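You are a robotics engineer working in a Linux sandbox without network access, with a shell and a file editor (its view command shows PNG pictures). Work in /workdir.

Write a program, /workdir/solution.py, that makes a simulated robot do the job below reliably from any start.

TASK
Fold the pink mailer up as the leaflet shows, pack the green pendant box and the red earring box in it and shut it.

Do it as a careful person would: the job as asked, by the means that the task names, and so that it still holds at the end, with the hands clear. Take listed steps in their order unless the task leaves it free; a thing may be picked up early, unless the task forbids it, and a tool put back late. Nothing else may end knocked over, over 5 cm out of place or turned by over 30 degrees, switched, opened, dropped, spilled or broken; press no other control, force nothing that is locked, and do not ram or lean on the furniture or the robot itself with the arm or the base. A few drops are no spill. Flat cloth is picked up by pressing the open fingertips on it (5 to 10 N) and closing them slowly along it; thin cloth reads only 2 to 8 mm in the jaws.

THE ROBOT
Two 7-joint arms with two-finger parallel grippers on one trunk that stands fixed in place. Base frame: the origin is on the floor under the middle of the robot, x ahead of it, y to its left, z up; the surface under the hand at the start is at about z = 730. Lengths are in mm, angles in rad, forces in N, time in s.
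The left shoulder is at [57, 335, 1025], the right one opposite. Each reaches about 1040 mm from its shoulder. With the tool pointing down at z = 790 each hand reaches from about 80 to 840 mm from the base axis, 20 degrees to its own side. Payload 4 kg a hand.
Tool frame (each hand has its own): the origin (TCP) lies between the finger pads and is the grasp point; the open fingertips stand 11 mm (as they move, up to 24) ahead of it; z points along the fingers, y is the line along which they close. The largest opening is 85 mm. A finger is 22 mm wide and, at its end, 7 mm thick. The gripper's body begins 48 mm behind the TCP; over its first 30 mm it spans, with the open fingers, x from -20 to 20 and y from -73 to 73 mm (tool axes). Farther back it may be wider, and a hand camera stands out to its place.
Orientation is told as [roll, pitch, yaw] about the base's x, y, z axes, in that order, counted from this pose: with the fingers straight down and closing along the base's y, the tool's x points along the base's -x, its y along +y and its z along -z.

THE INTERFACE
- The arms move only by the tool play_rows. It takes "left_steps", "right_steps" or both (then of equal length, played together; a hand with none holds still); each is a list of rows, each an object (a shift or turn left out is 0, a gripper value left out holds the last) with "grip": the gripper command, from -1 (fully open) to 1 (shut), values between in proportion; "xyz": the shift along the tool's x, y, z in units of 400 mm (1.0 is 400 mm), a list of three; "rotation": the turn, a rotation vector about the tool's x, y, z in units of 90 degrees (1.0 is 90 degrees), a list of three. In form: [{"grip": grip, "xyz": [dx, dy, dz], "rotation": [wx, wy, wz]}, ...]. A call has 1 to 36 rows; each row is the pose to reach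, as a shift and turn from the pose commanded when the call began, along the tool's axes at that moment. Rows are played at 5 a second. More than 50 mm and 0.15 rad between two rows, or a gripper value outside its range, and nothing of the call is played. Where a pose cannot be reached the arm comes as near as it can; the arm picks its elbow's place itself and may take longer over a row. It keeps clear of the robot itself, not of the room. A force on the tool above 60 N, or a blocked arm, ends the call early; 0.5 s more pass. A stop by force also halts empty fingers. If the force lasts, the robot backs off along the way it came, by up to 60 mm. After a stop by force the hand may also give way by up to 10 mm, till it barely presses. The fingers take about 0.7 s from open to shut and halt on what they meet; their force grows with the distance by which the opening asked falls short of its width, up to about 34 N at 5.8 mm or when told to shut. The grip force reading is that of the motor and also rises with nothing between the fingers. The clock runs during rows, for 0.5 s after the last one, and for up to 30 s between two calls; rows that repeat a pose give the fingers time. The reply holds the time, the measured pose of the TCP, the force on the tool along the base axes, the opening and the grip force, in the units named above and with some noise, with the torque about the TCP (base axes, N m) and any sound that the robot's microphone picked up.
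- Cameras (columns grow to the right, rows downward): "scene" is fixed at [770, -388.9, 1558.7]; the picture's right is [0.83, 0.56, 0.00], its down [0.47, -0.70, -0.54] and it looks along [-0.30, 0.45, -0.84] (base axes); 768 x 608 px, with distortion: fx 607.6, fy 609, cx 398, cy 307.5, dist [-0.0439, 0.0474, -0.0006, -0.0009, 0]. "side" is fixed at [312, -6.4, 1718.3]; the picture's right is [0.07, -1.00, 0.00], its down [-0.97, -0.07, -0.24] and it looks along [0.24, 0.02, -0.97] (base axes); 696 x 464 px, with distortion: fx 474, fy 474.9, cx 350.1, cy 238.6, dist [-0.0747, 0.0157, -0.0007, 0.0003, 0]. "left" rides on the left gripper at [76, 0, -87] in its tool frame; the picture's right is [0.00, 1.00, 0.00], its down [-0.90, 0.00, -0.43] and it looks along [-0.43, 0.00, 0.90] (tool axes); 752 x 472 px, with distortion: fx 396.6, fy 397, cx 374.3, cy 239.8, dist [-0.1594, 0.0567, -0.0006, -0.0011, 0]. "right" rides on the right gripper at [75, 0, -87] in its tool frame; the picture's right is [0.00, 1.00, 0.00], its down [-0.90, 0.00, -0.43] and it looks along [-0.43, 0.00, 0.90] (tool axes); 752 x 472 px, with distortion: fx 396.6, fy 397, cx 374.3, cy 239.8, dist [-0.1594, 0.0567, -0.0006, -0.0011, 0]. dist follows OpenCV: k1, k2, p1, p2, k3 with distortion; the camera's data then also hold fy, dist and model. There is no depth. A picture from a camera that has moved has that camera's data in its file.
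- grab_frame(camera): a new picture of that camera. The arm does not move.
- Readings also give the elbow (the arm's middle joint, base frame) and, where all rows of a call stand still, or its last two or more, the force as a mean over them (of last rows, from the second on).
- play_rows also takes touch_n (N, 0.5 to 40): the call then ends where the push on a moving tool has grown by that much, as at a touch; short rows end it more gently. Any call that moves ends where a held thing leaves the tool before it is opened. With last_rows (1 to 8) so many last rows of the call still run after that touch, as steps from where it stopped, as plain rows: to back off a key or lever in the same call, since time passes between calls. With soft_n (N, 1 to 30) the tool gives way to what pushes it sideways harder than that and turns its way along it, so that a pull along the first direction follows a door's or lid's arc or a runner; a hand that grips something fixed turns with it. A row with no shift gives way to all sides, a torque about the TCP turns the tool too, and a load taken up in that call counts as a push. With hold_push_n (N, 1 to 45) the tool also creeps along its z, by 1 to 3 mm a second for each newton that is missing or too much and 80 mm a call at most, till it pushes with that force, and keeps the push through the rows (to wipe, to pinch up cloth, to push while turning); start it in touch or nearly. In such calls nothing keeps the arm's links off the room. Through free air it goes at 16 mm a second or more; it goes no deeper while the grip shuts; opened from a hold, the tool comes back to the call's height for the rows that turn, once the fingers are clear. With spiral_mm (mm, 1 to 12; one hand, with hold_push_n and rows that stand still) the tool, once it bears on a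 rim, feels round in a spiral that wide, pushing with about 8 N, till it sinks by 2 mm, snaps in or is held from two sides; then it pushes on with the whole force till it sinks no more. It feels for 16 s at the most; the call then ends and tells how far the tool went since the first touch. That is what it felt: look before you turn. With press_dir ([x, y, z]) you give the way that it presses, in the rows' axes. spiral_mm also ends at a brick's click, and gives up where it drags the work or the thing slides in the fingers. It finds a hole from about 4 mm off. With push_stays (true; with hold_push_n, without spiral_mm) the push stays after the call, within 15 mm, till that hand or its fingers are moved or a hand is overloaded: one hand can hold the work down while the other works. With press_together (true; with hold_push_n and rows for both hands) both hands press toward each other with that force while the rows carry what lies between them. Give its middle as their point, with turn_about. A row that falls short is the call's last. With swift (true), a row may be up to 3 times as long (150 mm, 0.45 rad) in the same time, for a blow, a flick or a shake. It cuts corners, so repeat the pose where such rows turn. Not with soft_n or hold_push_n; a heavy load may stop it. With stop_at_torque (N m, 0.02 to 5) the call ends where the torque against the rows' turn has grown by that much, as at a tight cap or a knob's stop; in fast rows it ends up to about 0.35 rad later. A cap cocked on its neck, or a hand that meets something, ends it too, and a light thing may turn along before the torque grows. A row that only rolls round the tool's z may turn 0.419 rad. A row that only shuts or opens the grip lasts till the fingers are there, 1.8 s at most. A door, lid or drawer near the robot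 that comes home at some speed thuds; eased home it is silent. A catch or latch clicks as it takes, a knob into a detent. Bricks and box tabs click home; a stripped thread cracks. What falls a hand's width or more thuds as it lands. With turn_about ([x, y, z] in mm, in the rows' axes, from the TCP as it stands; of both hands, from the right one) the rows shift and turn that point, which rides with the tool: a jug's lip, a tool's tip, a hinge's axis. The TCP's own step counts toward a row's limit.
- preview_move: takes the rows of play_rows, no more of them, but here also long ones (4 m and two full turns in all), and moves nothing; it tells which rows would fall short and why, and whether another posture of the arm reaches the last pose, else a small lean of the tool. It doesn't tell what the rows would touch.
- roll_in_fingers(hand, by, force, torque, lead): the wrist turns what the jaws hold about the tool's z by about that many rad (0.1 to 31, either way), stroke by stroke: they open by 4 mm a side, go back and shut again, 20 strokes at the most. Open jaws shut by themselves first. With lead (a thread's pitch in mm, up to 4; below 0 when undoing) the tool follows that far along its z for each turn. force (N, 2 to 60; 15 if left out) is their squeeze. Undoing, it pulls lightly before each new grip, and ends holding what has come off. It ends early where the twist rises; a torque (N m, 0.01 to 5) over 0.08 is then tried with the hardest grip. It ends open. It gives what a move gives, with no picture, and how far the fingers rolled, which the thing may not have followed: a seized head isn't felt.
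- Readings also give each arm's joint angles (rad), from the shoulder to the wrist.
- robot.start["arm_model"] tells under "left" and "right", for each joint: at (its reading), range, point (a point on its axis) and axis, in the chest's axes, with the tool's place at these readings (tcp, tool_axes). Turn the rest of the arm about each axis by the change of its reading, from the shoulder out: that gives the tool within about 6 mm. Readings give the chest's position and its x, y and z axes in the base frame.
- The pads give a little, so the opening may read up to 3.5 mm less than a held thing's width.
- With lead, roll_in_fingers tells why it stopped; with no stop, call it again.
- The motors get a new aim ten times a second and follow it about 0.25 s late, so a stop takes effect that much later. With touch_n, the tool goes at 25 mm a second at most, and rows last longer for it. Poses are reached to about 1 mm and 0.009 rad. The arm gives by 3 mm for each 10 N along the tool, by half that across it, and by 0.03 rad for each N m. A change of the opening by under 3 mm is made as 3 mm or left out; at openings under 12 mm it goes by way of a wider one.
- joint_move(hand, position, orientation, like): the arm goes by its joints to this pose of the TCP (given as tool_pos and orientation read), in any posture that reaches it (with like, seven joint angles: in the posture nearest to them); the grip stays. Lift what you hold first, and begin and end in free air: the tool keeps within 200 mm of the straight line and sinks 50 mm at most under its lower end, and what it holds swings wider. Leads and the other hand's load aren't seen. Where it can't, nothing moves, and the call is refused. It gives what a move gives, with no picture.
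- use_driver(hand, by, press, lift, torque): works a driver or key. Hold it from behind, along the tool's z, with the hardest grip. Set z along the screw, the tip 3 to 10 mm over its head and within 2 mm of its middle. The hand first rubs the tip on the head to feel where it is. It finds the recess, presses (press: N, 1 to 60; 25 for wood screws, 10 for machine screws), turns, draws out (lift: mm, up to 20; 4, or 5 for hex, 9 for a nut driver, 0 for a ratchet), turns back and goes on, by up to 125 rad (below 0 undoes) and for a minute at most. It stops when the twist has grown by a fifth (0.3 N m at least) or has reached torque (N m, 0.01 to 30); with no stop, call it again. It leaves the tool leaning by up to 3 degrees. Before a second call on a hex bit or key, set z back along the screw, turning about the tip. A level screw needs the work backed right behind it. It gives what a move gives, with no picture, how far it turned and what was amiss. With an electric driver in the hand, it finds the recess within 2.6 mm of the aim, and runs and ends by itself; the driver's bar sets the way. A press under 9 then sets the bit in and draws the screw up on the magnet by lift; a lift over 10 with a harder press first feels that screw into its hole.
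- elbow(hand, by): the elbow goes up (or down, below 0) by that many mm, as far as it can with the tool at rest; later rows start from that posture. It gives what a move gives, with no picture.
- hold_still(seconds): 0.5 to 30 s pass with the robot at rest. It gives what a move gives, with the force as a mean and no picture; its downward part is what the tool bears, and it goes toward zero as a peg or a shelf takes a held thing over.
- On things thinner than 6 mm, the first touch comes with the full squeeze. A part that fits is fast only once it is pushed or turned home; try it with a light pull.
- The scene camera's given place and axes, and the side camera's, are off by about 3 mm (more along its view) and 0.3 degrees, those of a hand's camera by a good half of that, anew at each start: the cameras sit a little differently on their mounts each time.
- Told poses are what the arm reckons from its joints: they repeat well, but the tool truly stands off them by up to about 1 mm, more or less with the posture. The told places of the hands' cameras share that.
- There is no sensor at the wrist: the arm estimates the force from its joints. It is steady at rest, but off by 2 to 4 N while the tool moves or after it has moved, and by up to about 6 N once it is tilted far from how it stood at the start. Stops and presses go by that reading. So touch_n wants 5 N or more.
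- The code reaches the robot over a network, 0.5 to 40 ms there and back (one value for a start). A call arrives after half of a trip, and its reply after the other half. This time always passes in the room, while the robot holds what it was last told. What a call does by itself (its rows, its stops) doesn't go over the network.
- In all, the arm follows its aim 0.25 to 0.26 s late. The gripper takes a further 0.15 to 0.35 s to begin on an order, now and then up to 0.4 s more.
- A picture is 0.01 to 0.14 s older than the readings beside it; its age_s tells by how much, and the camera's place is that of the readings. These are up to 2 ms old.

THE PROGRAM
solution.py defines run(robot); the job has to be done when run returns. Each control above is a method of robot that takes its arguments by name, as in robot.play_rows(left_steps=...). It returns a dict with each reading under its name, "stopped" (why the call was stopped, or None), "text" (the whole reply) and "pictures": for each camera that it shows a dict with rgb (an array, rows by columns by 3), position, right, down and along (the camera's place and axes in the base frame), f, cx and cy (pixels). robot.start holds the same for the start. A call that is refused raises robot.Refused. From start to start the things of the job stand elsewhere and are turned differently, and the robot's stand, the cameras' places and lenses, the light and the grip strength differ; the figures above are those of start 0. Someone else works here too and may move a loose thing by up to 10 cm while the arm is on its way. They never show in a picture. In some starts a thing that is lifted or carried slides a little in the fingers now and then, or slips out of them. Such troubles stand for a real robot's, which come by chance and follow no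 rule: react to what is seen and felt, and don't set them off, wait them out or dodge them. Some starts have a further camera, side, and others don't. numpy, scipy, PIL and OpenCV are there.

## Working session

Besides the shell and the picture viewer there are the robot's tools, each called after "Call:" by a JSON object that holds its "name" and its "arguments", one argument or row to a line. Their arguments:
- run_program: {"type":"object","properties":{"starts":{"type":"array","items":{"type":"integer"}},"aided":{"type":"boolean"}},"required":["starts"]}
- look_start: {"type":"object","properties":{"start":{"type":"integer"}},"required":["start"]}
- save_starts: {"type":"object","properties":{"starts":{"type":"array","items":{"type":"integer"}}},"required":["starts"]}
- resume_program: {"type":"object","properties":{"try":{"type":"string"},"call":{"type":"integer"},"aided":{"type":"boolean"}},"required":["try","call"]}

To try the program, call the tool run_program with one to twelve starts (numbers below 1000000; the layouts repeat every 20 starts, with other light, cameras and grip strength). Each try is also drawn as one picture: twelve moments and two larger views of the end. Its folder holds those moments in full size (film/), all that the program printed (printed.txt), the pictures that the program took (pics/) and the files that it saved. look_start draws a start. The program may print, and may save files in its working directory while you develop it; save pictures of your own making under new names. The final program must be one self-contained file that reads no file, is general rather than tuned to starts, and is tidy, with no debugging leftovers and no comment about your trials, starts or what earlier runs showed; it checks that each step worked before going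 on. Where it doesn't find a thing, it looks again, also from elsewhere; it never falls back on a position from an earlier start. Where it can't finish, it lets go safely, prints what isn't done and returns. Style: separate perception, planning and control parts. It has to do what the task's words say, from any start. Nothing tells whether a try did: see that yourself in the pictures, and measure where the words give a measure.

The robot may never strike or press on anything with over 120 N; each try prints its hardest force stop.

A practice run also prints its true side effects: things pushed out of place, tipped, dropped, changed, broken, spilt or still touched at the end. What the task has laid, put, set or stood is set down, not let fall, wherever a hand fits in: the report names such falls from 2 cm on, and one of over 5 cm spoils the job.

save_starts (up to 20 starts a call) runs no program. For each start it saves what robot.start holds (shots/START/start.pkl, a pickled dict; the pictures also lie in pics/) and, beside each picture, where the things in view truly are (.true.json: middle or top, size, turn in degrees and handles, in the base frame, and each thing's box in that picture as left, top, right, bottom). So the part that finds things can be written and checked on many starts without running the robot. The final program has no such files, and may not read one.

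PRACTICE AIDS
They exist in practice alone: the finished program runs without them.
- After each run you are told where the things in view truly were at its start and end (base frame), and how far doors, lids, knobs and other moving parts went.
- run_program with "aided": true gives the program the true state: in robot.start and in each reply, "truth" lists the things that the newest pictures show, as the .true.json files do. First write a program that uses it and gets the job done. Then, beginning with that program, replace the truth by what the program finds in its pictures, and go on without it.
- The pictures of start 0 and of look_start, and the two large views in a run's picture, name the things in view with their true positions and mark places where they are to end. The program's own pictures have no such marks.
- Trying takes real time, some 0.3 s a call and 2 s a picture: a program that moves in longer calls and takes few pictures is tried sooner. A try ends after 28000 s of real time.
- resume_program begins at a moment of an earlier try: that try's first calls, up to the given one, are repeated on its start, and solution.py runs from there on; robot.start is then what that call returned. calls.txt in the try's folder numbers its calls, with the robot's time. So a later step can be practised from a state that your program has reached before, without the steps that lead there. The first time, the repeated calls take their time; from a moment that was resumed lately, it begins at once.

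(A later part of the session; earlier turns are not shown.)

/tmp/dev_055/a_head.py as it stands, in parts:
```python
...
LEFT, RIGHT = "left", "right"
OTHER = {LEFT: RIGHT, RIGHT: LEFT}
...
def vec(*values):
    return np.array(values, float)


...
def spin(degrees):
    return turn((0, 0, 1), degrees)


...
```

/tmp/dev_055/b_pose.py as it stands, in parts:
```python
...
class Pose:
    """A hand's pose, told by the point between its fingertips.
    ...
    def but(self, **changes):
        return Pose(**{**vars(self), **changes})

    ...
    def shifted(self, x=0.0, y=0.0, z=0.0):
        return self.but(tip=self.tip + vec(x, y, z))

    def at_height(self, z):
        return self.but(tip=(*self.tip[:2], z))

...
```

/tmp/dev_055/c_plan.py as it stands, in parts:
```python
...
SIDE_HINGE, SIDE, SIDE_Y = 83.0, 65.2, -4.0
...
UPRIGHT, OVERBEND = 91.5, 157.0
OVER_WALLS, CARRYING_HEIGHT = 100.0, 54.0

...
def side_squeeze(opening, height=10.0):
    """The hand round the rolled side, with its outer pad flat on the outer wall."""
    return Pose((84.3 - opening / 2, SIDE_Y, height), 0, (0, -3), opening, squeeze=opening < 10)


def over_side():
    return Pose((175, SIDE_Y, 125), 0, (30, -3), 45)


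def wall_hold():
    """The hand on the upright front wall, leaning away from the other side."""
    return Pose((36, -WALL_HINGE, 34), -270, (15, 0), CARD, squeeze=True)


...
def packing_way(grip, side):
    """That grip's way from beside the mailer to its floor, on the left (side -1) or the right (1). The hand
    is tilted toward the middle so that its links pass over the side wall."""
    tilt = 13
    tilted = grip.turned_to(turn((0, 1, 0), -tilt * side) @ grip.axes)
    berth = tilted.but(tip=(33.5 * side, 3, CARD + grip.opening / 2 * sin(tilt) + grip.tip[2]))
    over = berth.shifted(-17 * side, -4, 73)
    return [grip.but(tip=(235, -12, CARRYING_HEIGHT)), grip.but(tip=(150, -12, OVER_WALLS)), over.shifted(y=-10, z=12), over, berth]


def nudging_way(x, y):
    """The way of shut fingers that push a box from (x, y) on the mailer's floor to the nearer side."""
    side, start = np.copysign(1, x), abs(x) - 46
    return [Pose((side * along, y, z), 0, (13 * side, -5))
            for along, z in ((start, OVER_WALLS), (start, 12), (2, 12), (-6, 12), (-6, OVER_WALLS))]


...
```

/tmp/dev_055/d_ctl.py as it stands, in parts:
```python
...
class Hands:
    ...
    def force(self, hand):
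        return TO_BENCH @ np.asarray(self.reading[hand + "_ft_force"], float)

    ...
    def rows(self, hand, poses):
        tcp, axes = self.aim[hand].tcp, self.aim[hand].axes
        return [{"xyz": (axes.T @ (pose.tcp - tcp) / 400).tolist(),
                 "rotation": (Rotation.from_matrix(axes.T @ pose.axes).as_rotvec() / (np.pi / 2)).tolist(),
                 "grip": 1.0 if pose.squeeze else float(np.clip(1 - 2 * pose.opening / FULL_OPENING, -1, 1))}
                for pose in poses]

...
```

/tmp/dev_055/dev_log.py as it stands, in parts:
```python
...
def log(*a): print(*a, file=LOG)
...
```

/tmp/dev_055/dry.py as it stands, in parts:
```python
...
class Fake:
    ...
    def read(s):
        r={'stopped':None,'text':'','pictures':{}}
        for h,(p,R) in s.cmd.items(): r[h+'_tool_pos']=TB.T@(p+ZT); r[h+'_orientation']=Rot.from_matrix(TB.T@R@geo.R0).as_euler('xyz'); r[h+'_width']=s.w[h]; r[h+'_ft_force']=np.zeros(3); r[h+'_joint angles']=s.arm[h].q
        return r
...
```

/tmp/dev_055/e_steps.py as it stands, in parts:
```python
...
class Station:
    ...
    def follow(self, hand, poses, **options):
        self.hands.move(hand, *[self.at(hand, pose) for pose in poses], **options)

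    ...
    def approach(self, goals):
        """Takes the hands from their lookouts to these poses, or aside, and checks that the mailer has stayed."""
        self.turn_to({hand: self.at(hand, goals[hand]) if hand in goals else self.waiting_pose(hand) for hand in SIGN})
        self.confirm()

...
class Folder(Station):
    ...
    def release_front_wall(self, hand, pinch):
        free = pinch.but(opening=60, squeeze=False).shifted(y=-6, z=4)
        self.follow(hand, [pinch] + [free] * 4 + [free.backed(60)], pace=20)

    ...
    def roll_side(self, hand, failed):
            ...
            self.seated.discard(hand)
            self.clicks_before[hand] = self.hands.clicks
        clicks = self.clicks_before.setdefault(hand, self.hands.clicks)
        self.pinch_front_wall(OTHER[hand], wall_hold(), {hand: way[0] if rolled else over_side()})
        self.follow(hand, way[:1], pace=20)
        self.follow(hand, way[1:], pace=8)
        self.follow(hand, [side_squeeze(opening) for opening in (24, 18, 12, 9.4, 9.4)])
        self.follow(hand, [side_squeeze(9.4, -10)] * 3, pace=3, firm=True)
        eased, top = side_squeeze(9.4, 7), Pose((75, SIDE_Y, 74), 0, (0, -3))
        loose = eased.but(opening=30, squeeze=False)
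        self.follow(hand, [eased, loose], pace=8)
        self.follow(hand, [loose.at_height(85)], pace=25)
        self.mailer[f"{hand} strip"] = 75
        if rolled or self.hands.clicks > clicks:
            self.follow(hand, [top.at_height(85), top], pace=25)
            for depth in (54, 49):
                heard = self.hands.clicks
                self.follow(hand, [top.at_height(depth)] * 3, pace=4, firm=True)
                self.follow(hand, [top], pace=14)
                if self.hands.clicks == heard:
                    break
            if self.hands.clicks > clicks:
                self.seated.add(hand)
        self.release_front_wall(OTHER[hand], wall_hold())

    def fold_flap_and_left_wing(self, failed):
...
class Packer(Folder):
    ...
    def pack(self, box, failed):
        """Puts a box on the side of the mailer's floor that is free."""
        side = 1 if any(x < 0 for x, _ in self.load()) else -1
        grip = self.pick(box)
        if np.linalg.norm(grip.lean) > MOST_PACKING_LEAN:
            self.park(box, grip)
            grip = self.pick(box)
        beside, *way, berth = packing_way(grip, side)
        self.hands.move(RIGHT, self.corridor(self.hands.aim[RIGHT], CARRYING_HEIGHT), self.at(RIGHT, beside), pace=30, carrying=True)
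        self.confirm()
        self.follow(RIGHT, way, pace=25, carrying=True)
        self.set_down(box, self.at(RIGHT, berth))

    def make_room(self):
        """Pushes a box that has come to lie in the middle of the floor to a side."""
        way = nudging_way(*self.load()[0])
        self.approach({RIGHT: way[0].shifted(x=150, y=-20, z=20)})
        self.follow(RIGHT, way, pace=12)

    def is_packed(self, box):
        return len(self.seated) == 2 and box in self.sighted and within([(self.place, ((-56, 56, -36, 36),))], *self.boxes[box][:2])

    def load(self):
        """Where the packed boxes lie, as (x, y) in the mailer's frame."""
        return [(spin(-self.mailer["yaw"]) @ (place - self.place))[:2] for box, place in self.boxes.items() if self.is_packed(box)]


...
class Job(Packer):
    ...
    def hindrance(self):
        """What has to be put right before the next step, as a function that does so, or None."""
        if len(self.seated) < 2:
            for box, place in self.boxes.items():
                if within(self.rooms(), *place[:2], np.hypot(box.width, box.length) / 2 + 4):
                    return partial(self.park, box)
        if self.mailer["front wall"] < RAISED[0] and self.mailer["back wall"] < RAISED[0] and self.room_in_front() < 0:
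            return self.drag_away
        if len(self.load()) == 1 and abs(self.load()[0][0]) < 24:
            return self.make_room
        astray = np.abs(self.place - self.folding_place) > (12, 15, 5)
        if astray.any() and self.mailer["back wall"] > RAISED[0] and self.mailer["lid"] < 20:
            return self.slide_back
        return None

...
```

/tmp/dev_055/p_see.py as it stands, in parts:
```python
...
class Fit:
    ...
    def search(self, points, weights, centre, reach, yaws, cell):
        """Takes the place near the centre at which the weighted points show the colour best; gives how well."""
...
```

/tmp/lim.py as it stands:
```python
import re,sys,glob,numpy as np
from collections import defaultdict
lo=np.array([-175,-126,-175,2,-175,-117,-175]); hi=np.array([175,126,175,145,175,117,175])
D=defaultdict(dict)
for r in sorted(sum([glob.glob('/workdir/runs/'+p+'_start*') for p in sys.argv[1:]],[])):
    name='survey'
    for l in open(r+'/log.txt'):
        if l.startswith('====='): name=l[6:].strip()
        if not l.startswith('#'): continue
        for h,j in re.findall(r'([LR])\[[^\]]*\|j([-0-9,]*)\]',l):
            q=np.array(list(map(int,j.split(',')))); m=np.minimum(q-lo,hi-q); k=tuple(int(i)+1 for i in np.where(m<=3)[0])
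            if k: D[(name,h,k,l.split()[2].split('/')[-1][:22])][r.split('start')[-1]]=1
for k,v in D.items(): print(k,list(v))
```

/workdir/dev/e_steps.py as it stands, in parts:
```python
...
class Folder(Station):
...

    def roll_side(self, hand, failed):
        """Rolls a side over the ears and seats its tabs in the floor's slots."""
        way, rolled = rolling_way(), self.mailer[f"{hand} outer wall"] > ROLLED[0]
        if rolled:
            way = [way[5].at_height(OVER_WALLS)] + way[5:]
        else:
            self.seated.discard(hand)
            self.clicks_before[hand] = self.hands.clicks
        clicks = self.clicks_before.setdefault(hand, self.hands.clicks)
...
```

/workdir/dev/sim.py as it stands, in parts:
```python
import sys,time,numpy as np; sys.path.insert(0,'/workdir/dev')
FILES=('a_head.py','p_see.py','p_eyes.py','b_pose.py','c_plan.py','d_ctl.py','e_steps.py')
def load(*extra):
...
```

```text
truly, at the start (base frame, mm): pink mailer middle [532.0, 44.0, 731.0], turned -85.0 degrees; green pendant box middle [741.0, -229.0, 740.0], turned -79.0 degrees; pink mailer inside top [536.0, 45.0, 733.0], turned -85.0 degrees; red earring box middle [641.0, -183.0, 741.0], turned -93.0 degrees; folded teal t-shirt middle [565.0, -351.0, 760.0], turned -89.0 degrees; folded teal t-shirt middle [573.0, -348.0, 740.0], turned -91.0 degrees; pink mailer left wall top middle [518.0, 196.0, 731.0], turned to 0.0 degrees (shut 90.0, open 0.0); pink mailer left inner wall middle [515.0, 231.0, 731.0], turned to 0.0 degrees (shut 90.0, open 0.0); pink mailer left outer wall middle [521.0, 160.0, 731.0], turned to -0.0 degrees (shut 90.0, open 0.0); pink mailer left front ear middle [438.0, 140.0, 731.0], turned to -0.0 degrees (shut 90.0, open 0.0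); pink mailer left back ear middle [607.0, 155.0, 731.0], turned to 0.0 degrees (shut 90.0, open 0.0); pink mailer right inner wall middle [548.0, -142.0, 731.0], turned to 0.0 degrees (shut 90.0, open 0.0); pink mailer front wall middle [446.0, 37.0, 731.0], turned to 0.0 degrees (shut 90.0, open 0.0); pink mailer right wall top middle [545.0, -107.0, 731.0], turned to 0.0 degrees (shut 90.0, open 0.0); pink mailer back wall middle [618.0, 52.0, 731.0], turned to -0.0 degrees (shut 90.0, open 0.0); pink mailer left lid wing middle [694.0, 155.0, 731.0], turned to 0.0 degrees (shut 90.0, open 0.0)
truly, at the end (base frame, mm): pink mailer middle [378.0, 35.0, 731.0], turned -89.0 degrees; green pendant box middle [380.0, -7.0, 743.0], turned 91.0 degrees; pink mailer inside top [382.0, 35.0, 733.0], turned -89.0 degrees; red earring box middle [387.0, 69.0, 744.0], turned -89.0 degrees; pink mailer right wall top middle [380.0, -45.0, 796.0], turned to 92.5 degrees (shut 90.0, open 0.0); pink mailer left wall top middle [377.0, 115.0, 796.0], turned to 92.0 degrees (shut 90.0, open 0.0); pink mailer right lid wing middle [376.0, -36.0, 785.0], turned to 92.8 degrees (shut 90.0, open 0.0); pink mailer right outer wall middle [380.0, -49.0, 764.0], turned to 89.6 degrees (shut 90.0, open 0.0); pink mailer right front ear middle [350.0, -46.0, 763.0], turned to 89.5 degrees (shut 90.0, open 0.0); pink mailer right inner wall middle [380.0, -42.0, 764.0], turned to 86.9 degrees (shut 90.0, open 0.0); pink mailer right back ear middle [409.0, -45.0, 762.0], turned to 89.5 degrees (shut 90.0, open 0.0); pink mailer left lid wing middle [373.0, 106.0, 785.0], turned to 92.7 degrees (shut 90.0, open 0.0); pink mailer left front ear middle [346.0, 114.0, 763.0], turned to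 89.5 degrees (shut 90.0, open 0.0); pink mailer left outer wall middle [377.0, 118.0, 764.0], turned to 89.6 degrees (shut 90.0, open 0.0); pink mailer left inner wall middle [377.0, 111.0, 764.0], turned to 87.3 degrees (shut 90.0, open 0.0); pink mailer left back ear middle [406.0, 115.0, 762.0], turned to 89.5 degrees (shut 90.0, open 0.0)
truly, parts that move: pink mailer left wall top turns from 90 (shut) to 0 (open) degrees: 0 at the start, -4.6 to 96 on the way, 92 at the end; pink mailer left inner wall turns from 90 (shut) to 0 (open) degrees: 0 at the start, 0 to 109.6 on the way, 87.3 at the end; pink mailer left outer wall turns from 90 (shut) to 0 (open) degrees: -0 at the start, -0.3 to 90.4 on the way, 89.6 at the end; pink mailer left front ear turns from 90 (shut) to 0 (open) degrees: -0 at the start, -43.4 to 156.8 on the way, 89.5 at the end; pink mailer left back ear turns from 90 (shut) to 0 (open) degrees: 0 at the start, -25.4 to 146.7 on the way, 89.5 at the end; pink mailer right inner wall turns from 90 (shut) to 0 (open) degrees: 0 at the start, 0 to 107.7 on the way, 86.9 at the end; pink mailer front wall turns from 90 (shut) to 0 (open) degrees: 0 at the start, 0 to 152.7 on the way, 89.8 at the end; pink mailer right wall top turns from 90 (shut) to 0 (open) degrees: 0 at the start, -5.4 to 100.2 on the way, 92.5 at the end
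forced drop 62
While packing the green pendant box: dropped on purpose.
Stopped: shutting the lid did not work. #404 t798
back=91 flap=101 front=90 LBE=90 LFE=90 LI=87 LO=90 LS=92 LW=93 lid=76 RBE=90 RFE=90 RI=87 RO=90 RS=92 RW=93 -35,378,1

start 72: the program ran to its end; ended at 719 s after 369 calls; force stops 0; side effects: order pendant was dropped, not set down; green pendant box was let fall 8 cm into its place; picture: runs/055_start72/film.png
truly, at the start (base frame, mm): pink mailer middle [411.0, 173.0, 731.0], turned -97.0 degrees; green pendant box middle [640.0, -37.0, 740.0], turned -65.0 degrees; pink mailer inside top [415.0, 172.0, 733.0], turned -97.0 degrees; red earring box middle [519.0, -9.0, 741.0], turned -90.0 degrees; folded teal t-shirt middle [465.0, -151.0, 760.0], turned -89.0 degrees; folded teal t-shirt middle [473.0, -148.0, 740.0], turned -91.0 degrees; pink mailer right inner wall middle [390.0, -13.0, 731.0], turned to 0.0 degrees (shut 90.0, open 0.0); pink mailer right wall top middle [394.0, 22.0, 731.0], turned to 0.0 degrees (shut 90.0, open 0.0); pink mailer right back ear middle [484.0, 60.0, 731.0], turned to 0.0 degrees (shut 90.0, open 0.0); pink mailer right outer wall middle [398.0, 57.0, 731.0], turned to -0.0 degrees (shut 90.0, open 0.0); pink mailer right lid wing middle [571.0, 58.0, 731.0], turned to 0.0 degrees (shut 90.0, open 0.0); pink mailer left back ear middle [508.0, 266.0, 731.0], turned to 0.0 degrees (shut 90.0, open 0.0); pink mailer left outer wall middle [425.0, 288.0, 731.0], turned to -0.0 degrees (shut 90.0, open 0.0); pink mailer left wall top middle [429.0, 323.0, 731.0], turned to 0.0 degrees (shut 90.0, open 0.0); pink mailer right front ear middle [315.0, 79.0, 731.0], turned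 to -0.0 degrees (shut 90.0, open 0.0); pink mailer left inner wall middle [433.0, 358.0, 731.0], turned to 0.0 degrees (shut 90.0, open 0.0)
truly, at the end (base frame, mm): pink mailer middle [424.0, 226.0, 731.0], turned -89.0 degrees; green pendant box middle [426.0, 184.0, 743.0], turned -93.0 degrees; pink mailer inside top [428.0, 226.0, 733.0], turned -89.0 degrees; red earring box middle [655.0, -130.0, 741.0], turned 0.0 degrees; pink mailer tuck flap middle [480.0, 227.0, 930.0], turned to 0.2 degrees (shut 90.0, open 0.0); pink mailer right lid wing middle [481.0, 131.0, 849.0], turned to 0.1 degrees (shut 90.0, open 0.0); pink mailer left lid wing middle [478.0, 322.0, 849.0], turned to 1.1 degrees (shut 90.0, open 0.0); pink mailer lid middle [479.0, 227.0, 849.0], turned to 0.2 degrees (shut 90.0, open 0.0); pink mailer right wall top middle [425.0, 145.0, 796.0], turned to 93.0 degrees (shut 90.0, open 0.0); pink mailer left wall top middle [423.0, 306.0, 796.0], turned to 93.3 degrees (shut 90.0, open 0.0); pink mailer right outer wall middle [425.0, 142.0, 764.0], turned to 89.6 degrees (shut 90.0, open 0.0); pink mailer right front ear middle [395.0, 145.0, 763.0], turned to 89.5 degrees (shut 90.0, open 0.0); pink mailer right inner wall middle [425.0, 149.0, 764.0], turned to 86.4 degrees (shut 90.0, open 0.0); pink mailer right back ear middle [456.0, 146.0, 763.0], turned to 89.5 degrees (shut 90.0, open 0.0); pink mailer left front ear middle [393.0, 305.0, 763.0], turned to 89.5 degrees (shut 90.0, open 0.0); pink mailer left outer wall middle [423.0, 309.0, 764.0], turned to 89.6 degrees (shut 90.0, open 0.0)
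truly, parts that move: pink mailer right inner wall turns from 90 (shut) to 0 (open) degrees: 0 at the start, -1.8 to 109.5 on the way, 86.4 at the end; pink mailer right wall top turns from 90 (shut) to 0 (open) degrees: 0 at the start, -4.8 to 102.9 on the way, 93 at the end; pink mailer right back ear turns from 90 (shut) to 0 (open) degrees: 0 at the start, -27.6 to 153.9 on the way, 89.5 at the end; pink mailer right outer wall turns from 90 (shut) to 0 (open) degrees: -0 at the start, -0.2 to 90.4 on the way, 89.6 at the end; pink mailer right lid wing turns from 90 (shut) to 0 (open) degrees: 0 at the start, 0 to 0.2 on the way, 0.1 at the end; pink mailer left back ear turns from 90 (shut) to 0 (open) degrees: 0 at the start, -27.6 to 145.4 on the way, 89.5 at the end; pink mailer left outer wall turns from 90 (shut) to 0 (open) degrees: -0 at the start, -0 to 90.4 on the way, 89.6 at the end; pink mailer left wall top turns from 90 (shut) to 0 (open) degrees: 0 at the start, -4.7 to 95.3 on the way, 93.3 at the end
forced drop 18
While packing the green pendant box: dropped on purpose.
Stopped: packing the red earring box did not work. #367 t719
back=89 flap=0 front=90 LBE=90 LFE=90 LI=86 LO=90 LS=93 LW=1 lid=0 RBE=90 RFE=90 RI=86 RO=90 RS=93 RW=0 -226,424,1
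```

```bash
cd /workdir/runs; for r in 055_start64 055_start79 055_start48; do echo "--- $r"; awk '/===== rolling the right/{f=1} /===== packing the green/{f=0} f' $r/log.txt | grep -v BOX | sed 's/|j[-0-9,]*\]/]/g; s/roll_side//' | cut -c1-170 | grep -v "unwind\|turn_to" | head -30; done
```

```text
--- 055_start64
===== rolling the right side into its slots
  CONFIRM False err -1.5,-0.8,-0.3 n214 m0.96
#241 t506 :1401/pinch_front_wall L[-39,-54,34|1,1,-1|w3] 
  CONFIRM False err -2.5,0.2,-0.3 n148 m0.97
#244 t507 :1402 R[158,-3,69|1,-2,-0|w45] 
#245 t513 :1403 R[67,-3,19|1,-0,-0|w33] front=90 RI=55 RO=90 RS=99 STOP stopped in row 25 (right hand): the held thing left the tool; the commanded
#246 t515 :1403 R[67,-4,12|4,-2,7|w34] RI=57
#247 t517 :1404 R[77,-4,13|2,-2,7|w13] RFE=90 RI=107 RS=69
#248 t519 :1405 R[79,-2,4|8,-6,23|w9] RI=100 RS=80 ['heard: click, click']
#249 t521 :1408 R[78,-2,6|-2,-0,-1|w30]  @p-214,413,0
#250 t522 :1409 R[78,-2,85|-1,-0,1|w30] 
#251 t523 :1412 R[73,-2,74|-2,-1,2|w0] 
#252 t525 :1415 R[68,-3,63|-3,-4,12|w0] RI=90 RS=90
#253 t526 :1416 R[74,-2,73|-2,-0,0|w0] 
#254 t528 :1421/release_front_wall L[-56,-54,96|2,0,0|w60]  @p-211,409,1
#255 t533 look:1160/views L[-133,-86,292|1,-1,-0|w85] R[122,-20,292|-1,0,-1|w85] 
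  LOOK err -2.6,-0.7,-0.5 sup 0.96 RO=88/90 RI=93/90 0.4s
--- 055_start79
===== rolling the right side into its slots
  CONFIRM False err -1.8,1.2,-0.0 n210 m0.94
#282 t576 :1401/pinch_front_wall L[-37,-53,33|-0,-0,1|w3] 
  CONFIRM False err -1.8,1.2,-0.0 n148 m0.92
#285 t578 :1402 R[159,-2,68|0,2,-2|w45] front=90
#286 t584 :1403 R[69,-3,17|4,0,-2|w32] RI=56 RO=90 RS=99 STOP stopped in row 25 (right hand): the held thing left the tool; the commanded
#287 t584 :1403 R[68,-2,14|5,-1,5|w33] 
#288 t586 :1404 R[80,-2,15|5,-2,6|w10] RI=104 RS=76
#289 t588 :1405 R[80,-2,14|17,-8,38|w9] 
#290 t590 :1408 R[78,-2,8|3,-0,-1|w30] RI=99 RS=80 ['heard: click, click']
#291 t591 :1409 R[78,-2,87|1,-1,-2|w30] 
#292 t592 :1412 R[74,-2,75|2,-2,2|w0] 
#293 t594 :1415 R[69,-2,63|-1,-3,11|w0] RI=92 RS=88
#294 t595 :1416 R[74,-3,75|1,0,-0|w0] 
#295 t597 :1421/release_front_wall L[-52,-58,96|-1,-1,-0|w60] 
#296 t602 look:1160/views L[-126,-92,292|-1,-1,0|w85] R[127,-21,293|1,-0,-1|w85] 
  LOOK err -1.3,2.3,0.2 sup 0.97 RO=89/90 RI=94/92 0.4s
--- 055_start48
===== rolling the right side into its slots
  CONFIRM False err -0.2,-2.4,0.6 n223 m0.98
#213 t462 :1401/pinch_front_wall L[-36,-54,34|-1,0,-0|w3] front=90 @p-217,411,2 tilt1
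  CONFIRM False err 0.8,-0.4,-0.4 n164 m0.97
#216 t464 :1402 R[163,-5,68|-2,2,1|w45] 
#217 t470 :1403 R[69,-3,11|0,1,4|w32] RBE=90 RI=58 RO=90 RS=99
#218 t471 :1404 R[81,-4,11|-2,1,3|w9] RFE=90 RI=110 RS=71
#219 t473 :1405 R[81,-4,4|5,-2,25|w9] RI=100 RS=80 ['heard: click, click']
#220 t475 :1408 R[81,-4,7|-0,1,0|w30] back=89
#221 t477 :1409 R[81,-3,85|-2,2,-1|w30] 
#222 t478 :1412 R[76,-4,73|-1,1,1|w0] 
#223 t480 :1415 R[74,-4,67|3,-1,22|w0] RI=86 RS=94
#224 t481 :1416 R[77,-3,73|-0,2,-2|w0] 
#225 t483 :1421/release_front_wall L[-53,-57,96|-1,-0,0|w60]  @p-215,408,2
#226 t488 look:1160/views L[-131,-87,291|-1,0,0|w85] R[125,-25,291|0,1,-1|w85] 
  LOOK err 0.1,-2.8,-0.3 sup 0.97 RO=89/90 RI=93/86 0.3s
```

```bash
cd /workdir/runs; cat > /tmp/top.py <<'E'
import re,sys,glob,numpy as np
out=[]
for r in sorted(sum([glob.glob('/workdir/runs/'+p+'_start*') for p in sys.argv[1:]],[])):
    L=open(r+'/log.txt').read().split('=====')
    for sec in L:
        m=re.match(r' rolling the (\w+)',sec)
        if not m: continue
        h=m[1][0].upper(); s=1 if h=='R' else -1; S=None; rows=[]
        for l in sec.split('\n'):
            k=re.search(h+r'\[([-0-9,]*)\|([-0-9,]*)\|w(\d+)',l); a=re.search(h+r'S=(\d+)',l)
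            if a: S=int(a[1])
            if k and 'roll_side' in l: rows.append((list(map(int,k[1].split(','))),list(map(int,k[2].split(','))),int(k[3]),S,l.count('click')))
        for i,x in enumerate(rows):
            if x[2]==0 and x[0][2]<70 and rows[i-1][0][2]>70:
                sq=[y for y in rows[:i] if 7<y[2]<14][-1]
                out.append((s*rows[i-1][0][0],s*x[0][0],x[0][2],x[1][2],rows[i-1][3],x[3],s*sq[0][0],sq[0][2],sq[1][2],sum(y[4] for y in rows[:i]),x[4],r[-11:].replace('start','')+h))
print('x0 x z F S0 S sqx sqz sqF clicks_before clicks')
for o in sorted(out): print(*o,end=' | ' if out.index(o)%1==0 else '\n')
E
python3 /tmp/top.py 050 054 055 | fold -w 200
```

```text
x0 x z F S0 S sqx sqz sqF clicks_before clicks
56 55 65 30 None None 61 3 34 2 0 050_39L | 73 68 63 12 80 90 79 4 23 2 0 055_64R | 73 70 62 19 81 94 79 3 32 2 0 054_40L | 73 70 62 20 82 95 80 4 36 2 0 050_33L | 74 69 62 16 81 92 81 5 30 2 0 050_30
R | 74 69 62 16 81 93 80 11 44 2 0 055_71R | 74 69 62 18 81 93 80 8 36 2 0 054_47R | 74 69 63 11 80 88 80 14 38 2 0 055_79R | 74 70 62 15 79 92 81 9 42 2 0 050_23L | 74 70 62 17 83 94 80 3 33 2 0 054_
55L | 74 70 62 20 81 95 81 3 33 2 0 050_24L | 74 70 62 21 81 95 81 3 36 2 0 054_48L | 74 72 65 24 80 94 80 9 43 2 0 054_42L | 74 72 66 23 80 94 80 11 41 2 0 054_54R | 74 73 65 24 82 94 80 10 44 2 0 05
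0_21R | 74 73 65 28 83 94 80 9 48 2 0 054_57L | 74 73 66 23 80 94 80 10 40 2 0 050_30L | 74 73 66 26 82 94 80 7 36 2 0 055_62R | 74 73 66 27 82 94 80 4 32 2 0 055_63R | 74 73 66 28 81 94 80 5 34 2 0 0
50_26R | 74 74 65 28 82 94 81 3 32 2 0 055_48L | 74 74 66 28 82 94 80 4 34 2 0 054_29L | 74 74 66 29 84 94 80 6 40 2 0 055_73L | 75 72 65 21 81 94 80 8 36 2 0 054_58R | 75 73 65 21 80 94 80 6 28 2 0 0
54_52R | 75 73 65 23 80 94 80 9 42 2 0 050_31R | 75 73 65 23 82 94 80 4 29 2 0 055_73R | 75 73 65 23 82 94 81 7 35 2 0 055_61R | 75 73 65 24 81 94 80 6 34 2 0 054_57R | 75 73 65 24 81 94 80 9 38 2 0 0
50_23R | 75 73 65 27 81 94 80 4 30 2 0 055_63L | 75 73 65 28 84 94 80 6 38 2 0 050_31L | 75 73 65 29 82 94 81 9 46 2 0 054_54L | 75 73 66 23 81 94 80 5 30 2 0 054_55R | 75 73 67 18 82 94 80 6 25 2 0 0
55_72R | 75 74 65 22 81 94 80 8 37 2 0 054_56R | 75 74 65 31 81 94 80 4 32 2 0 054_52L | 75 74 66 18 81 94 80 4 22 2 0 054_25R | 75 74 66 22 80 94 80 5 27 2 0 055_56R | 75 74 66 22 82 94 80 5 32 2 0 0
55_70R | 75 74 66 29 83 94 80 8 41 2 0 054_47L | 75 74 66 33 82 94 80 6 35 2 0 055_66R | 75 74 67 27 83 94 80 6 37 2 0 055_61L | 75 74 67 32 81 94 80 3 29 2 0 054_40R | 75 74 67 42 87 94 80 7 39 2 0 0
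55_70L | 75 74 68 34 78 87 80 7 39 0 2 055_70L | 75 75 67 31 82 94 80 8 41 2 0 054_56L | 76 74 66 19 81 94 80 8 29 2 0 050_24R | 76 74 66 22 82 94 80 9 36 2 0 054_29R | 76 74 66 29 82 95 80 3 34 2 0 0
55_72L | 76 74 67 22 80 94 81 4 25 2 0 055_48R | 76 74 67 30 83 94 80 5 37 2 0 055_62L | 76 75 67 26 81 94 81 10 39 2 0 054_42R | 76 75 67 28 82 94 81 4 30 2 0 050_33R | 76 75 67 29 82 94 80 9 42 2 0 
055_66L | 76 75 67 30 84 94 80 9 44 0 0 050_21L | 76 75 67 34 75 84 81 8 47 0 2 054_58L | 76 75 67 35 80 94 80 3 34 2 0 055_64L | 76 75 67 37 81 94 80 3 33 2 0 054_25L | 76 75 68 31 76 85 80 9 43 0 2 
050_26L | 76 76 67 29 82 94 81 8 39 2 0 055_56L | 76 76 67 31 83 94 80 4 35 2 0 055_71L | 77 75 67 22 81 94 80 5 26 2 0 054_48R | 77 76 66 46 84 94 81 8 47 2 0 054_58L | 77 76 67 31 81 94 80 9 45 2 0 
055_79L | 85 84 67 21 None None 88 4 27 2 0 050_39R | 
```

```bash
cd /workdir/runs; awk '/===== packing the green/{f=1} f' 055_start72/log.txt | sed 's/|j[-0-9,]*\]/]/g' | cut -c1-170 | awk '/FORCED/{g=1} g' | head -64
```

```text
FORCED DROP 18
#283 t579 pack:1570/set_down R[18,-2,97|1,0,-1|w51]  @g-207,423,5 z100 tilt13
#284 t580 pack:1570/set_down R[17,-1,94|1,-0,-1|w0]  @g-212,423,-11 z13
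#285 t581 recover:1215/back_out L[-240,-17,269|-2,2,0|w85] 
#286 t582 recover:1215/back_out L[-240,-17,269|-2,2,0|w85] 
#287 t583 recover:1215/back_out R[17,-1,94|1,-0,-1|w0] 
#288 t585 recover:1215/back_out R[34,-8,165|1,-0,-0|w14] 
#289 t588 look:1160/views L[-128,-93,291|-1,2,0|w85] R[126,-26,292|-1,0,-2|w85] 
  LOOK err -0.5,0.3,-0.4 sup 0.83  0.1s
  BOX gre -0.0,0.3,0.0
  BOX red 1.5,-0.6,1.4
===== packing the red earring box
#292 t590 make_room:1575/turn_to L[-241,-18,269|1,2,1|w85] R[118,-22,120|1,0,-1|w0] 
  CONFIRM False err -0.5,0.3,-0.4 n295 m0.94
#295 t597 make_room:1576 R[-6,-1,101|-0,0,-1|w0]  @g-184,426,-3 z13
#296 t600 look:1160/views L[-128,-92,291|-2,2,-0|w85] R[126,-27,292|1,1,-3|w85] 
  LOOK err -1.0,0.9,-0.6 sup 0.83  0.1s
  BOX gre None
  BOX red 1.7,0.4,1.5
#299 t601 unwind:940 R[127,-26,400|1,0,-3|w85] 
#300 t604 unwind:943 L[-128,-92,291|-1,2,0|w85] R[126,-25,400|0,-1,-2|w85] 
#301 t605 unwind:945 R[125,-26,292|1,-1,-1|w85] 
#302 t607 make_room:1575/turn_to L[-241,-17,269|0,2,1|w85] R[118,-23,121|0,0,-0|w0] 
  CONFIRM False err -1.0,0.9,-0.6 n295 m0.93
#305 t614 make_room:1576 R[-7,-1,101|-0,1,-0|w0] 
#306 t616 look:1160/views L[-128,-92,291|-0,3,-0|w85] R[126,-25,293|1,0,-2|w85] 
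  LOOK err -0.8,0.4,-0.6 sup 0.83  0.1s
  BOX gre None
  BOX red 1.2,-0.3,1.6
#309 t619 make_room:1575/turn_to L[-241,-18,269|0,2,2|w85] R[118,-23,120|0,1,-1|w0] 
  CONFIRM False err -0.8,0.4,-0.6 n296 m0.93
#312 t626 make_room:1576 R[-6,-0,100|-0,-1,-1|w0] 
#313 t629 look:1160/views L[-129,-92,291|-1,2,1|w85] R[126,-26,293|-0,-0,-2|w85] 
  LOOK err -0.7,0.6,-0.6 sup 0.84  0.1s
  BOX gre None
  BOX red 1.6,0.2,1.6
#316 t631 make_room:1575/turn_to L[-241,-17,269|-0,2,0|w85] R[118,-22,120|1,1,-2|w0] 
  CONFIRM False err -0.7,0.6,-0.6 n295 m0.94
#319 t639 make_room:1576 R[-6,-0,100|1,0,-1|w0] 
#320 t641 look:1160/views L[-129,-92,291|-1,2,-0|w85] R[126,-26,292|1,-0,-1|w85] 
  LOOK err -0.7,0.5,-0.5 sup 0.83  0.1s
  BOX gre None
  BOX red 1.3,-0.2,1.6
#323 t643 unwind:940 R[126,-26,400|1,-0,-1|w85] 
#324 t645 unwind:943 L[-129,-92,291|-1,2,-0|w85] R[126,-26,400|1,0,-1|w85] 
#325 t646 unwind:945 R[126,-26,292|0,1,-1|w85] 
#326 t649 make_room:1575/turn_to L[-240,-17,270|-1,2,-0|w85] R[118,-22,120|0,1,-0|w0] 
  CONFIRM False err -0.7,0.5,-0.5 n294 m0.94
#329 t656 make_room:1576 R[-7,-0,101|1,0,-0|w0] 
#330 t660 look:1160/views L[-129,-92,291|-0,2,1|w85] R[126,-25,293|1,0,-2|w85] 
  LOOK err -0.4,0.4,-0.5 sup 0.85  0.1s
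  BOX gre None
  BOX red 1.9,-0.2,1.4
#333 t662 make_room:1575/turn_to L[-240,-17,269|-0,2,1|w85] R[117,-22,120|-0,0,-0|w0] 
  CONFIRM False err -0.4,0.4,-0.5 n294 m0.94
#336 t669 make_room:1576 R[-7,-1,100|0,0,-1|w0] 
#337 t672 look:1160/views L[-128,-93,292|-0,1,1|w85] R[125,-26,292|2,0,-2|w85] 
  LOOK err -0.7,0.9,-0.6 sup 0.82  0.1s
  BOX gre None
  BOX red 2.6,0.8,1.7
#340 t675 make_room:1575/turn_to L[-240,-16,270|-1,2,1|w85] R[118,-22,120|-0,-0,-0|w0] 
  CONFIRM False err -0.7,0.9,-0.6 n295 m0.93
#343 t682 make_room:1576 R[-7,-1,100|-0,1,0|w0] 
#344 t685 look:1160/views L[-128,-92,292|-1,2,1|w85] R[126,-25,292|0,2,-1|w85] 
```

```bash
cd /workdir/runs; awk '/===== packing the green/{f=1} f' 055_start62/log.txt | sed 's/|j[-0-9,]*\]/]/g' | cut -c1-160 | awk '/FORCED/{g=1} g' | grep -v "unwind\|back_out\|CONFIRM False" | head -120 | awk '/===== shutting/{s++} s==0&&(/=====|@g|@r|BOX|LOOK|STOP/){print} s>0{print}' | head -90
```

```text
#257 t527 pack:1570/set_down R[61,4,96|3,2,2|w49]  @g25,437,-1 z98 tilt13
#258 t529 pack:1570/set_down R[61,4,93|2,2,0|w0]  @g-18,438,179 z13 tilt180
  LOOK err 0.9,1.8,0.4 sup 0.92  0.1s
  BOX gre -0.3,0.4,0.5
  BOX red None
===== packing the red earring box
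#269 t546 make_room:1576 R[-5,5,101|2,2,1|w0]  @g5,438,179 z13 tilt180
  LOOK err 0.6,1.8,0.4 sup 0.94  0.1s
  BOX gre 0.2,-0.0,-0.6
  BOX red -0.5,-2.8,-0.6
  BOX red -0.6,2.6,-0.1
  BOX red -0.7,1.9,0.5
#283 t568 pack:1567 R[236,-8,54|3,2,0|w45]  @r199,422,-1 z52 tilt2
#286 t571 pack:1569 R[-16,3,87|2,-1,2|w45]  @r-53,438,-1 z85 tilt13
#287 t572 pack:1570/set_down R[-30,5,28|2,2,1|w45]  @r-67,440,-1 z26 tilt13
#288 t573 pack:1570/set_down R[-32,6,22|1,1,3|w45]  @r-69,441,-1 z19 tilt13 STOP stopped in row 1 (right hand): the force on the tool changed by as much as 
  LOOK err 0.7,1.9,0.4 sup 0.93  0.1s
  BOX gre -0.2,0.1,-0.1
  BOX red 2.3,3.0,-0.0
===== folding the flap and the left wing
#297 t589 fold_flap_and_left_wing:1431 L[-0,76,211|2,0,0|w0] back=89 @p-36,438,0 @r-68,443,0 z14
#300 t600 fold_flap_and_left_wing:1432/push_round L[-1,31,205|3,-1,-1|w0] flap=74 @g5,440,179 z13 tilt180
#303 t609 fold_flap_and_left_wing:1436/push_round L[-41,35,111|0,-2,-1|w0] LW=158 @p-36,440,-1 @r-69,445,-1 z14
  LOOK err 1.6,1.3,-0.3 sup 0.91 LW=92/93 flap=76/74 0.4s
  BOX gre -0.5,1.2,0.2
  BOX red 3.0,3.6,-0.1
===== folding the right wing
#324 t653 fold_right_wing:1448/ease L[-31,-4,27|1,-0,-1|w0]  @r-70,443,0 z14
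  LOOK err 1.6,0.6,-0.3 sup 0.91 RW=96/93 0.2s
  BOX gre -1.2,1.3,0.4
  BOX red 3.7,3.5,-0.0
===== shutting the lid
#332 t676 shut_lid:1455/turn_to L[-168,92,127|2,0,-1|w0] R[10,49,235|2,2,1|w48] 
#335 t677 shut_lid:1456 R[10,49,192|3,1,2|w48] 
#336 t680 shut_lid:1457 R[10,-2,149|2,3,5|w48] back=91 flap=91 lid=20 @p-37,437,0 @g5,438,179 z13 tilt180
#337 t683 shut_lid:1458 L[2,69,36|2,1,0|w0]  @r-70,441,0 z14
#338 t685 shut_lid:1460 R[10,-12,129|2,2,7|w49] flap=97 lid=33
#339 t686 shut_lid:1460 R[10,-10,113|3,1,8|w49] flap=111 lid=40
#340 t687 shut_lid:1460 R[9,-7,103|3,0,10|w50] flap=122 lid=44
#341 t688 shut_lid:1460 R[9,-9,93|2,1,10|w50] flap=125 lid=53
#342 t689 shut_lid:1460 R[9,-11,84|-0,1,7|w50] lid=61
#343 t690 shut_lid:1460 R[9,-15,77|3,3,4|w49] flap=123 lid=67 @g8,436,178 z13 tilt180 @r-69,439,-1 z14
#344 t691 shut_lid:1460 R[9,-18,76|3,1,6|w50] flap=120 lid=72 @p-36,439,-1 @g9,438,178 z13 tilt180 @r-69,442,-1 z14
#345 t692 shut_lid:1460 R[10,-24,75|2,4,6|w63] flap=101 LS=93 lid=76 @g9,440,178 z13 tilt180
#346 t693 shut_lid:1460 R[10,-30,76|2,3,10|w77] 
#347 t694 shut_lid:1460 R[10,-33,77|3,7,14|w85] 
#348 t695 shut_lid:1460 R[9,-28,77|3,4,21|w85]  @r-71,441,0 z14
#349 t700 shut_lid:1461/wait L[0,67,36|2,1,0|w0] R[9,-28,76|5,6,22|w85]  @g8,438,179 z13 tilt180
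#350 t702 shut_lid:1462 R[10,-31,124|1,2,1|w85]  @p-37,432,-1 @g8,432,178 z13 tilt180 @r-70,436,0 z14
#351 t704 shut_lid:1463 L[-100,97,136|4,-1,-0|w0] 
#352 t709 look:1160/views L[-197,-75,149|3,-0,-1|w85] R[202,2,150|-2,3,2|w85] 
  LOOK err -0.5,-1.0,0.8 sup 0.79 lid=77/76 flap=85/101 0.3s
  BOX gre None
  BOX red None
#355 t715 shut_lid:1455/turn_to L[-172,88,126|2,-1,-1|w0] R[8,-28,178|2,1,1|w48] 
#358 t716 shut_lid:1456 R[8,-29,135|2,1,2|w48] 
#359 t718 shut_lid:1457 R[8,-28,121|2,2,4|w48] 
#360 t721 shut_lid:1458 L[-2,65,36|3,0,-0|w0] 
#361 t722 shut_lid:1460 R[8,-14,128|2,1,3|w48] 
#362 t723 shut_lid:1460 R[7,-12,112|4,1,2|w48] 
#363 t724 shut_lid:1460 R[8,-8,99|4,-1,0|w48] 
#364 t725 shut_lid:1460 R[7,-9,94|3,1,6|w48] 
#365 t726 shut_lid:1460 R[6,-14,88|1,-1,10|w50] 
#366 t728 shut_lid:1460 R[5,-18,80|1,3,9|w52] 
#367 t728 shut_lid:1460 R[6,-18,77|0,1,5|w52]  @p-36,430,-1 @r-69,434,0 z14
#368 t730 shut_lid:1460 R[5,-14,76|1,4,7|w64]  @p-35,420,-1 @g9,420,179 z13 tilt180 @r-69,425,0 z14
#369 t731 shut_lid:1460 R[6,-10,75|2,3,9|w79]  @p-36,408,0 @g9,409,179 z13 tilt180 @r-69,414,0 z14
#370 t732 shut_lid:1460 R[6,-7,79|3,5,17|w83]  @p-37,403,0 tilt2 @g8,404,179 z15 tilt178 @r-70,411,0 z16 tilt2
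#371 t733 shut_lid:1460 R[6,-2,77|3,5,23|w84]  @p-38,400,1 @g7,403,-180 z13 tilt180 @r-71,409,1 z14
#372 t740 shut_lid:1461/wait L[2,97,36|3,1,-0|w0] R[6,-2,77|3,5,22|w84] RW=96
#373 t742 shut_lid:1462 R[7,1,125|1,0,0|w85] RW=93 @p-36,391,1 @g8,393,-179 z13 tilt180 @r-70,400,1 z14
#374 t744 shut_lid:1463 L[-99,133,136|3,-1,-1|w0] 
#375 t749 look:1160/views L[-202,-36,150|4,1,-1|w85] R[198,27,150|2,3,1|w85] 
  LOOK err -0.9,-0.4,0.7 sup 0.90 lid=77/76 flap=92/101 0.6s
  BOX gre None
  BOX red None
#378 t756 shut_lid:1455/turn_to L[-172,88,126|2,-1,-0|w0] R[7,-28,178|3,1,2|w48] 
#381 t757 shut_lid:1456 R[8,-28,136|2,2,2|w48] 
#382 t758 shut_lid:1457 R[8,-28,121|2,1,2|w48] 
#383 t761 shut_lid:1458 L[-2,66,36|3,-0,0|w0] 
#384 t762 shut_lid:1460 R[8,-15,128|1,1,1|w48] 
#385 t764 shut_lid:1460 R[7,-13,112|1,1,4|w48] 
#386 t765 shut_lid:1460 R[8,-8,99|2,1,4|w48] 
#387 t766 shut_lid:1460 R[7,-9,93|2,1,9|w48] 
```

```bash
cd /workdir/dev; python3 - <<'E'
def sub(f,a,b):
    s=open(f).read(); assert s.count(a)==1,(f,a,s.count(a)); open(f,'w').write(s.replace(a,b))
sub('c_plan.py','''(2, 12), (-6, 12), (-6, OVER_WALLS))]''','''(-6, 12), (-14, 12), (-14, OVER_WALLS))]''')
sub('c_plan.py','''    berth = tilted.but(tip=(33.5 * side, 3,''','''    berth = tilted.but(tip=(BERTH * side, 3,''')
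sub('c_plan.py','''OVER_WALLS, CARRYING_HEIGHT = 100.0, 54.0''','''OVER_WALLS, CARRYING_HEIGHT, BERTH = 100.0, 54.0, 33.5''')
sub('c_plan.py','''def over_side():''','''def strip_press(height):
    """Shut fingers over the rolled side's top."""
    return Pose((77.5, SIDE_Y, height), 0, (0, -3))


def over_side():''')
sub('e_steps.py','''        eased, top = side_squeeze(9.4, 7), Pose((75, SIDE_Y, 74), 0, (0, -3))
''','''        eased = side_squeeze(9.4, 7)
''')
sub('e_steps.py','''            self.follow(hand, [top.at_height(85), top], pace=25)
            for depth in (54, 49):
                heard = self.hands.clicks
                self.follow(hand, [top.at_height(depth)] * 3, pace=4, firm=True)
                self.follow(hand, [top], pace=14)
                if self.hands.clicks == heard:
                    break
            if self.hands.clicks > clicks:
                self.seated.add(hand)
        self.release_front_wall(OTHER[hand], wall_hold())
''','''            self.press_home(hand)
        if self.hands.clicks > clicks:
            self.seated.add(hand)
        self.release_front_wall(OTHER[hand], wall_hold())

    def press_home(self, hand):
        """Presses on a rolled side's top, and once more and harder if it was still giving way."""
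        self.follow(hand, [strip_press(85), strip_press(74)], pace=25)
        for height in (54, 49):
            heard = self.hands.clicks
            self.follow(hand, [strip_press(height)] * 3, pace=4, firm=True)
            solid = self.hands.clicks == heard and self.hands.force(hand)[2] > 16
            self.follow(hand, [strip_press(74)], pace=14)
            if solid:
                return
''')
sub('e_steps.py','''        side = 1 if any(x < 0 for x, _ in self.load()) else -1
''','''        side = 1 if any(x < 0 for x, _ in self.load().values()) else -1
''')
sub('e_steps.py','''    def make_room(self):
        """Pushes a box that has come to lie in the middle of the floor to a side."""
        way = nudging_way(*self.load()[0])
        self.approach({RIGHT: way[0].shifted(x=150, y=-20, z=20)})
        self.follow(RIGHT, way, pace=12)
''','''    def make_room(self, box):
        """Pushes a box that has come to lie in the middle of the floor to a side."""
        x, y = self.load()[box]
        way = nudging_way(x, y)
        self.approach({RIGHT: way[0].shifted(x=150, y=-20, z=20)})
        self.follow(RIGHT, way, pace=12)
        self.boxes[box] = self.boxes[box] + spin(self.mailer["yaw"]) @ vec(np.copysign(BERTH, x) - x, 0, 0)
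''')
sub('e_steps.py','''        return [(spin(-self.mailer["yaw"]) @ (place - self.place))[:2] for box, place in self.boxes.items() if self.is_packed(box)]''',
'''        back = spin(-self.mailer["yaw"])
        return {box: (back @ (place - self.place))[:2] for box, place in self.boxes.items() if self.is_packed(box)}''')
sub('e_steps.py','''        if len(self.load()) == 1 and abs(self.load()[0][0]) < 24:
            return self.make_room
''','''        for box, (x, _) in self.load().items():
            if abs(x) < 24 and len(self.load()) == 1:
                return partial(self.make_room, box)
''')
E
./sm.sh $(cd ../runs; ls -d 055_*) 2>&1 | cut -c1-170 | grep -v "red earring\|shutting the" | head -60; grep -c unwind:94[0-9].*R.*L ../runs/055_start48/log.txt;  python3 /tmp/lim.py 055 | tr -d "'" | cut -c1-150
```

```text
--- 055_start48
  folding right ears (1):  0.1,-2.5,-0.1 sup 0.86 RFE=93/92 RBE=88/87 front=87/77
  folding left ears (1):  -0.1,-3.2,-0.2 sup 0.89 LFE=94/92 LBE=91/87 front=87/77
  packing green pendant (1):  0.1,-3.2,-0.1 sup 0.97
  packing green pendant (2):  -0.2,-2.7,-0.0 sup 0.97
  folding right wing (1):  -0.2,-3.1,-0.3 sup 0.97 RW=89/88
--- 055_start56
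  setting walls upright (1):  -0.7,-0.6,0.5 sup 0.73 back=84/85 front=90/88
  folding right ears (1):  -0.9,-0.8,0.4 sup 0.65 RFE=87/90 RBE=90/89 front=88/79
  rolling left side (1):  -1.5,0.2,0.1 sup 0.74 LO=88/90 LI=-30/100
  rolling left side (2):  -1.6,0.5,0.1 sup 0.78 LO=86/90 LI=92/86
  packing green pendant (1):  -1.0,1.4,-0.1 sup 0.72
--- 055_start61
  raising front wall (2):  0.5,-1.6,-0.3 sup 0.99 front=64/63
--- 055_start62
  raising front wall (2):  -0.6,0.5,0.0 sup 0.99 front=64/64
  shutting lid  (1):  -0.5,-1.0,0.8 sup 0.79 lid=77/76 flap=85/101
  shutting lid  (2):  -0.9,-0.4,0.7 sup 0.90 lid=77/76 flap=92/101
  shutting lid  (3):  -0.9,-0.6,0.7 sup 0.80 lid=77/76 flap=87/101
--- 055_start63
  raising front wall (2):  -0.8,-1.3,-0.2 sup 0.98
  raising front wall (3):  -0.2,-0.8,-0.1 sup 0.98 front=63/63
--- 055_start64
  raising front wall (2):  -0.9,-0.8,0.3 sup 0.98 front=63/63
  rolling left side (2):  -1.1,-0.1,0.1 sup 0.98 LO=87/90 LI=93/86
--- 055_start66
  raising front wall (2):  0.2,0.4,-0.2 sup 0.98
  raising front wall (3):  -0.2,0.1,-0.2 sup 0.99
  raising front wall (4):  0.2,0.4,-0.2 sup 0.99 front=64/64
  rolling left side (2):  -0.2,1.4,-0.5 sup 0.96 LO=87/90 LI=92/86
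--- 055_start70
  raising front wall (2):  -0.3,-1.8,0.2 sup 0.99 front=63/63
  rolling left side (2):  -0.7,-2.4,-0.4 sup 0.96 LO=88/90 LI=93/86
  raising right side (1):  -1.1,-3.1,0.1 sup 0.96 RO=38/37 RI=13/14
--- 055_start71
  raising front wall (2):  -0.5,-2.7,-0.1 sup 0.98
  raising front wall (3):  -0.6,-2.1,-0.2 sup 0.98
  raising front wall (4):  -0.3,-2.6,-0.1 sup 0.98 front=64/63
--- 055_start72
  raising front wall (2):  1.2,-0.8,0.3 sup 0.99 front=64/63
  rolling left side (2):  -0.8,-0.3,0.1 sup 0.86 LO=87/90 LI=92/86
  rolling right side (1):  -0.6,0.1,-0.4 sup 0.74 RO=81/90 RI=76/86
--- 055_start73
  raising front wall (2):  -0.8,-1.0,-0.0 sup 0.99 front=63/63
  rolling left side (2):  -0.1,-1.8,0.2 sup 0.97 LO=88/90 LI=94/86
  packing green pendant (2):  -0.3,-1.2,-0.3 sup 0.96
--- 055_start79
  raising front wall (2):  -1.8,0.7,0.3 sup 0.99
  raising front wall (3):  -1.2,0.4,0.2 sup 0.99
  raising front wall (4):  -1.1,0.6,0.2 sup 0.99 front=63/63
  folding right ears (1):  -2.0,1.0,0.1 sup 0.87 RFE=81/91 RBE=92/91 front=88/79
  folding left ears (1):  -1.6,0.0,0.2 sup 0.97 LFE=91/90 LBE=89/86 RFE=81/91
  raising left side (1):  -1.9,0.9,0.3 sup 0.97 LO=39/38 LI=14/14 RFE=81/91
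  rolling left side (2):  -2.0,1.9,-0.5 sup 0.97 LO=88/90 LI=92/86 RFE=81/90
0
(raising the back wall, L, (7,), views) [48]
(raising the right side, L, (7,), views) [48]
(survey, L, (7,), views) [63]
(raising the front wall, L, (7,), unwind:940) [63]
(survey, L, (6,), views) [64, 79]
(rolling the left side into its slots, L, (7,), roll_side:1402) [64, 72, 79]
(raising the front wall, L, (7,), views) [72]
(raising the front wall, L, (7,), settle) [72]
(folding the left ears in, L, (7,), fold_ears:1363) [72]
```

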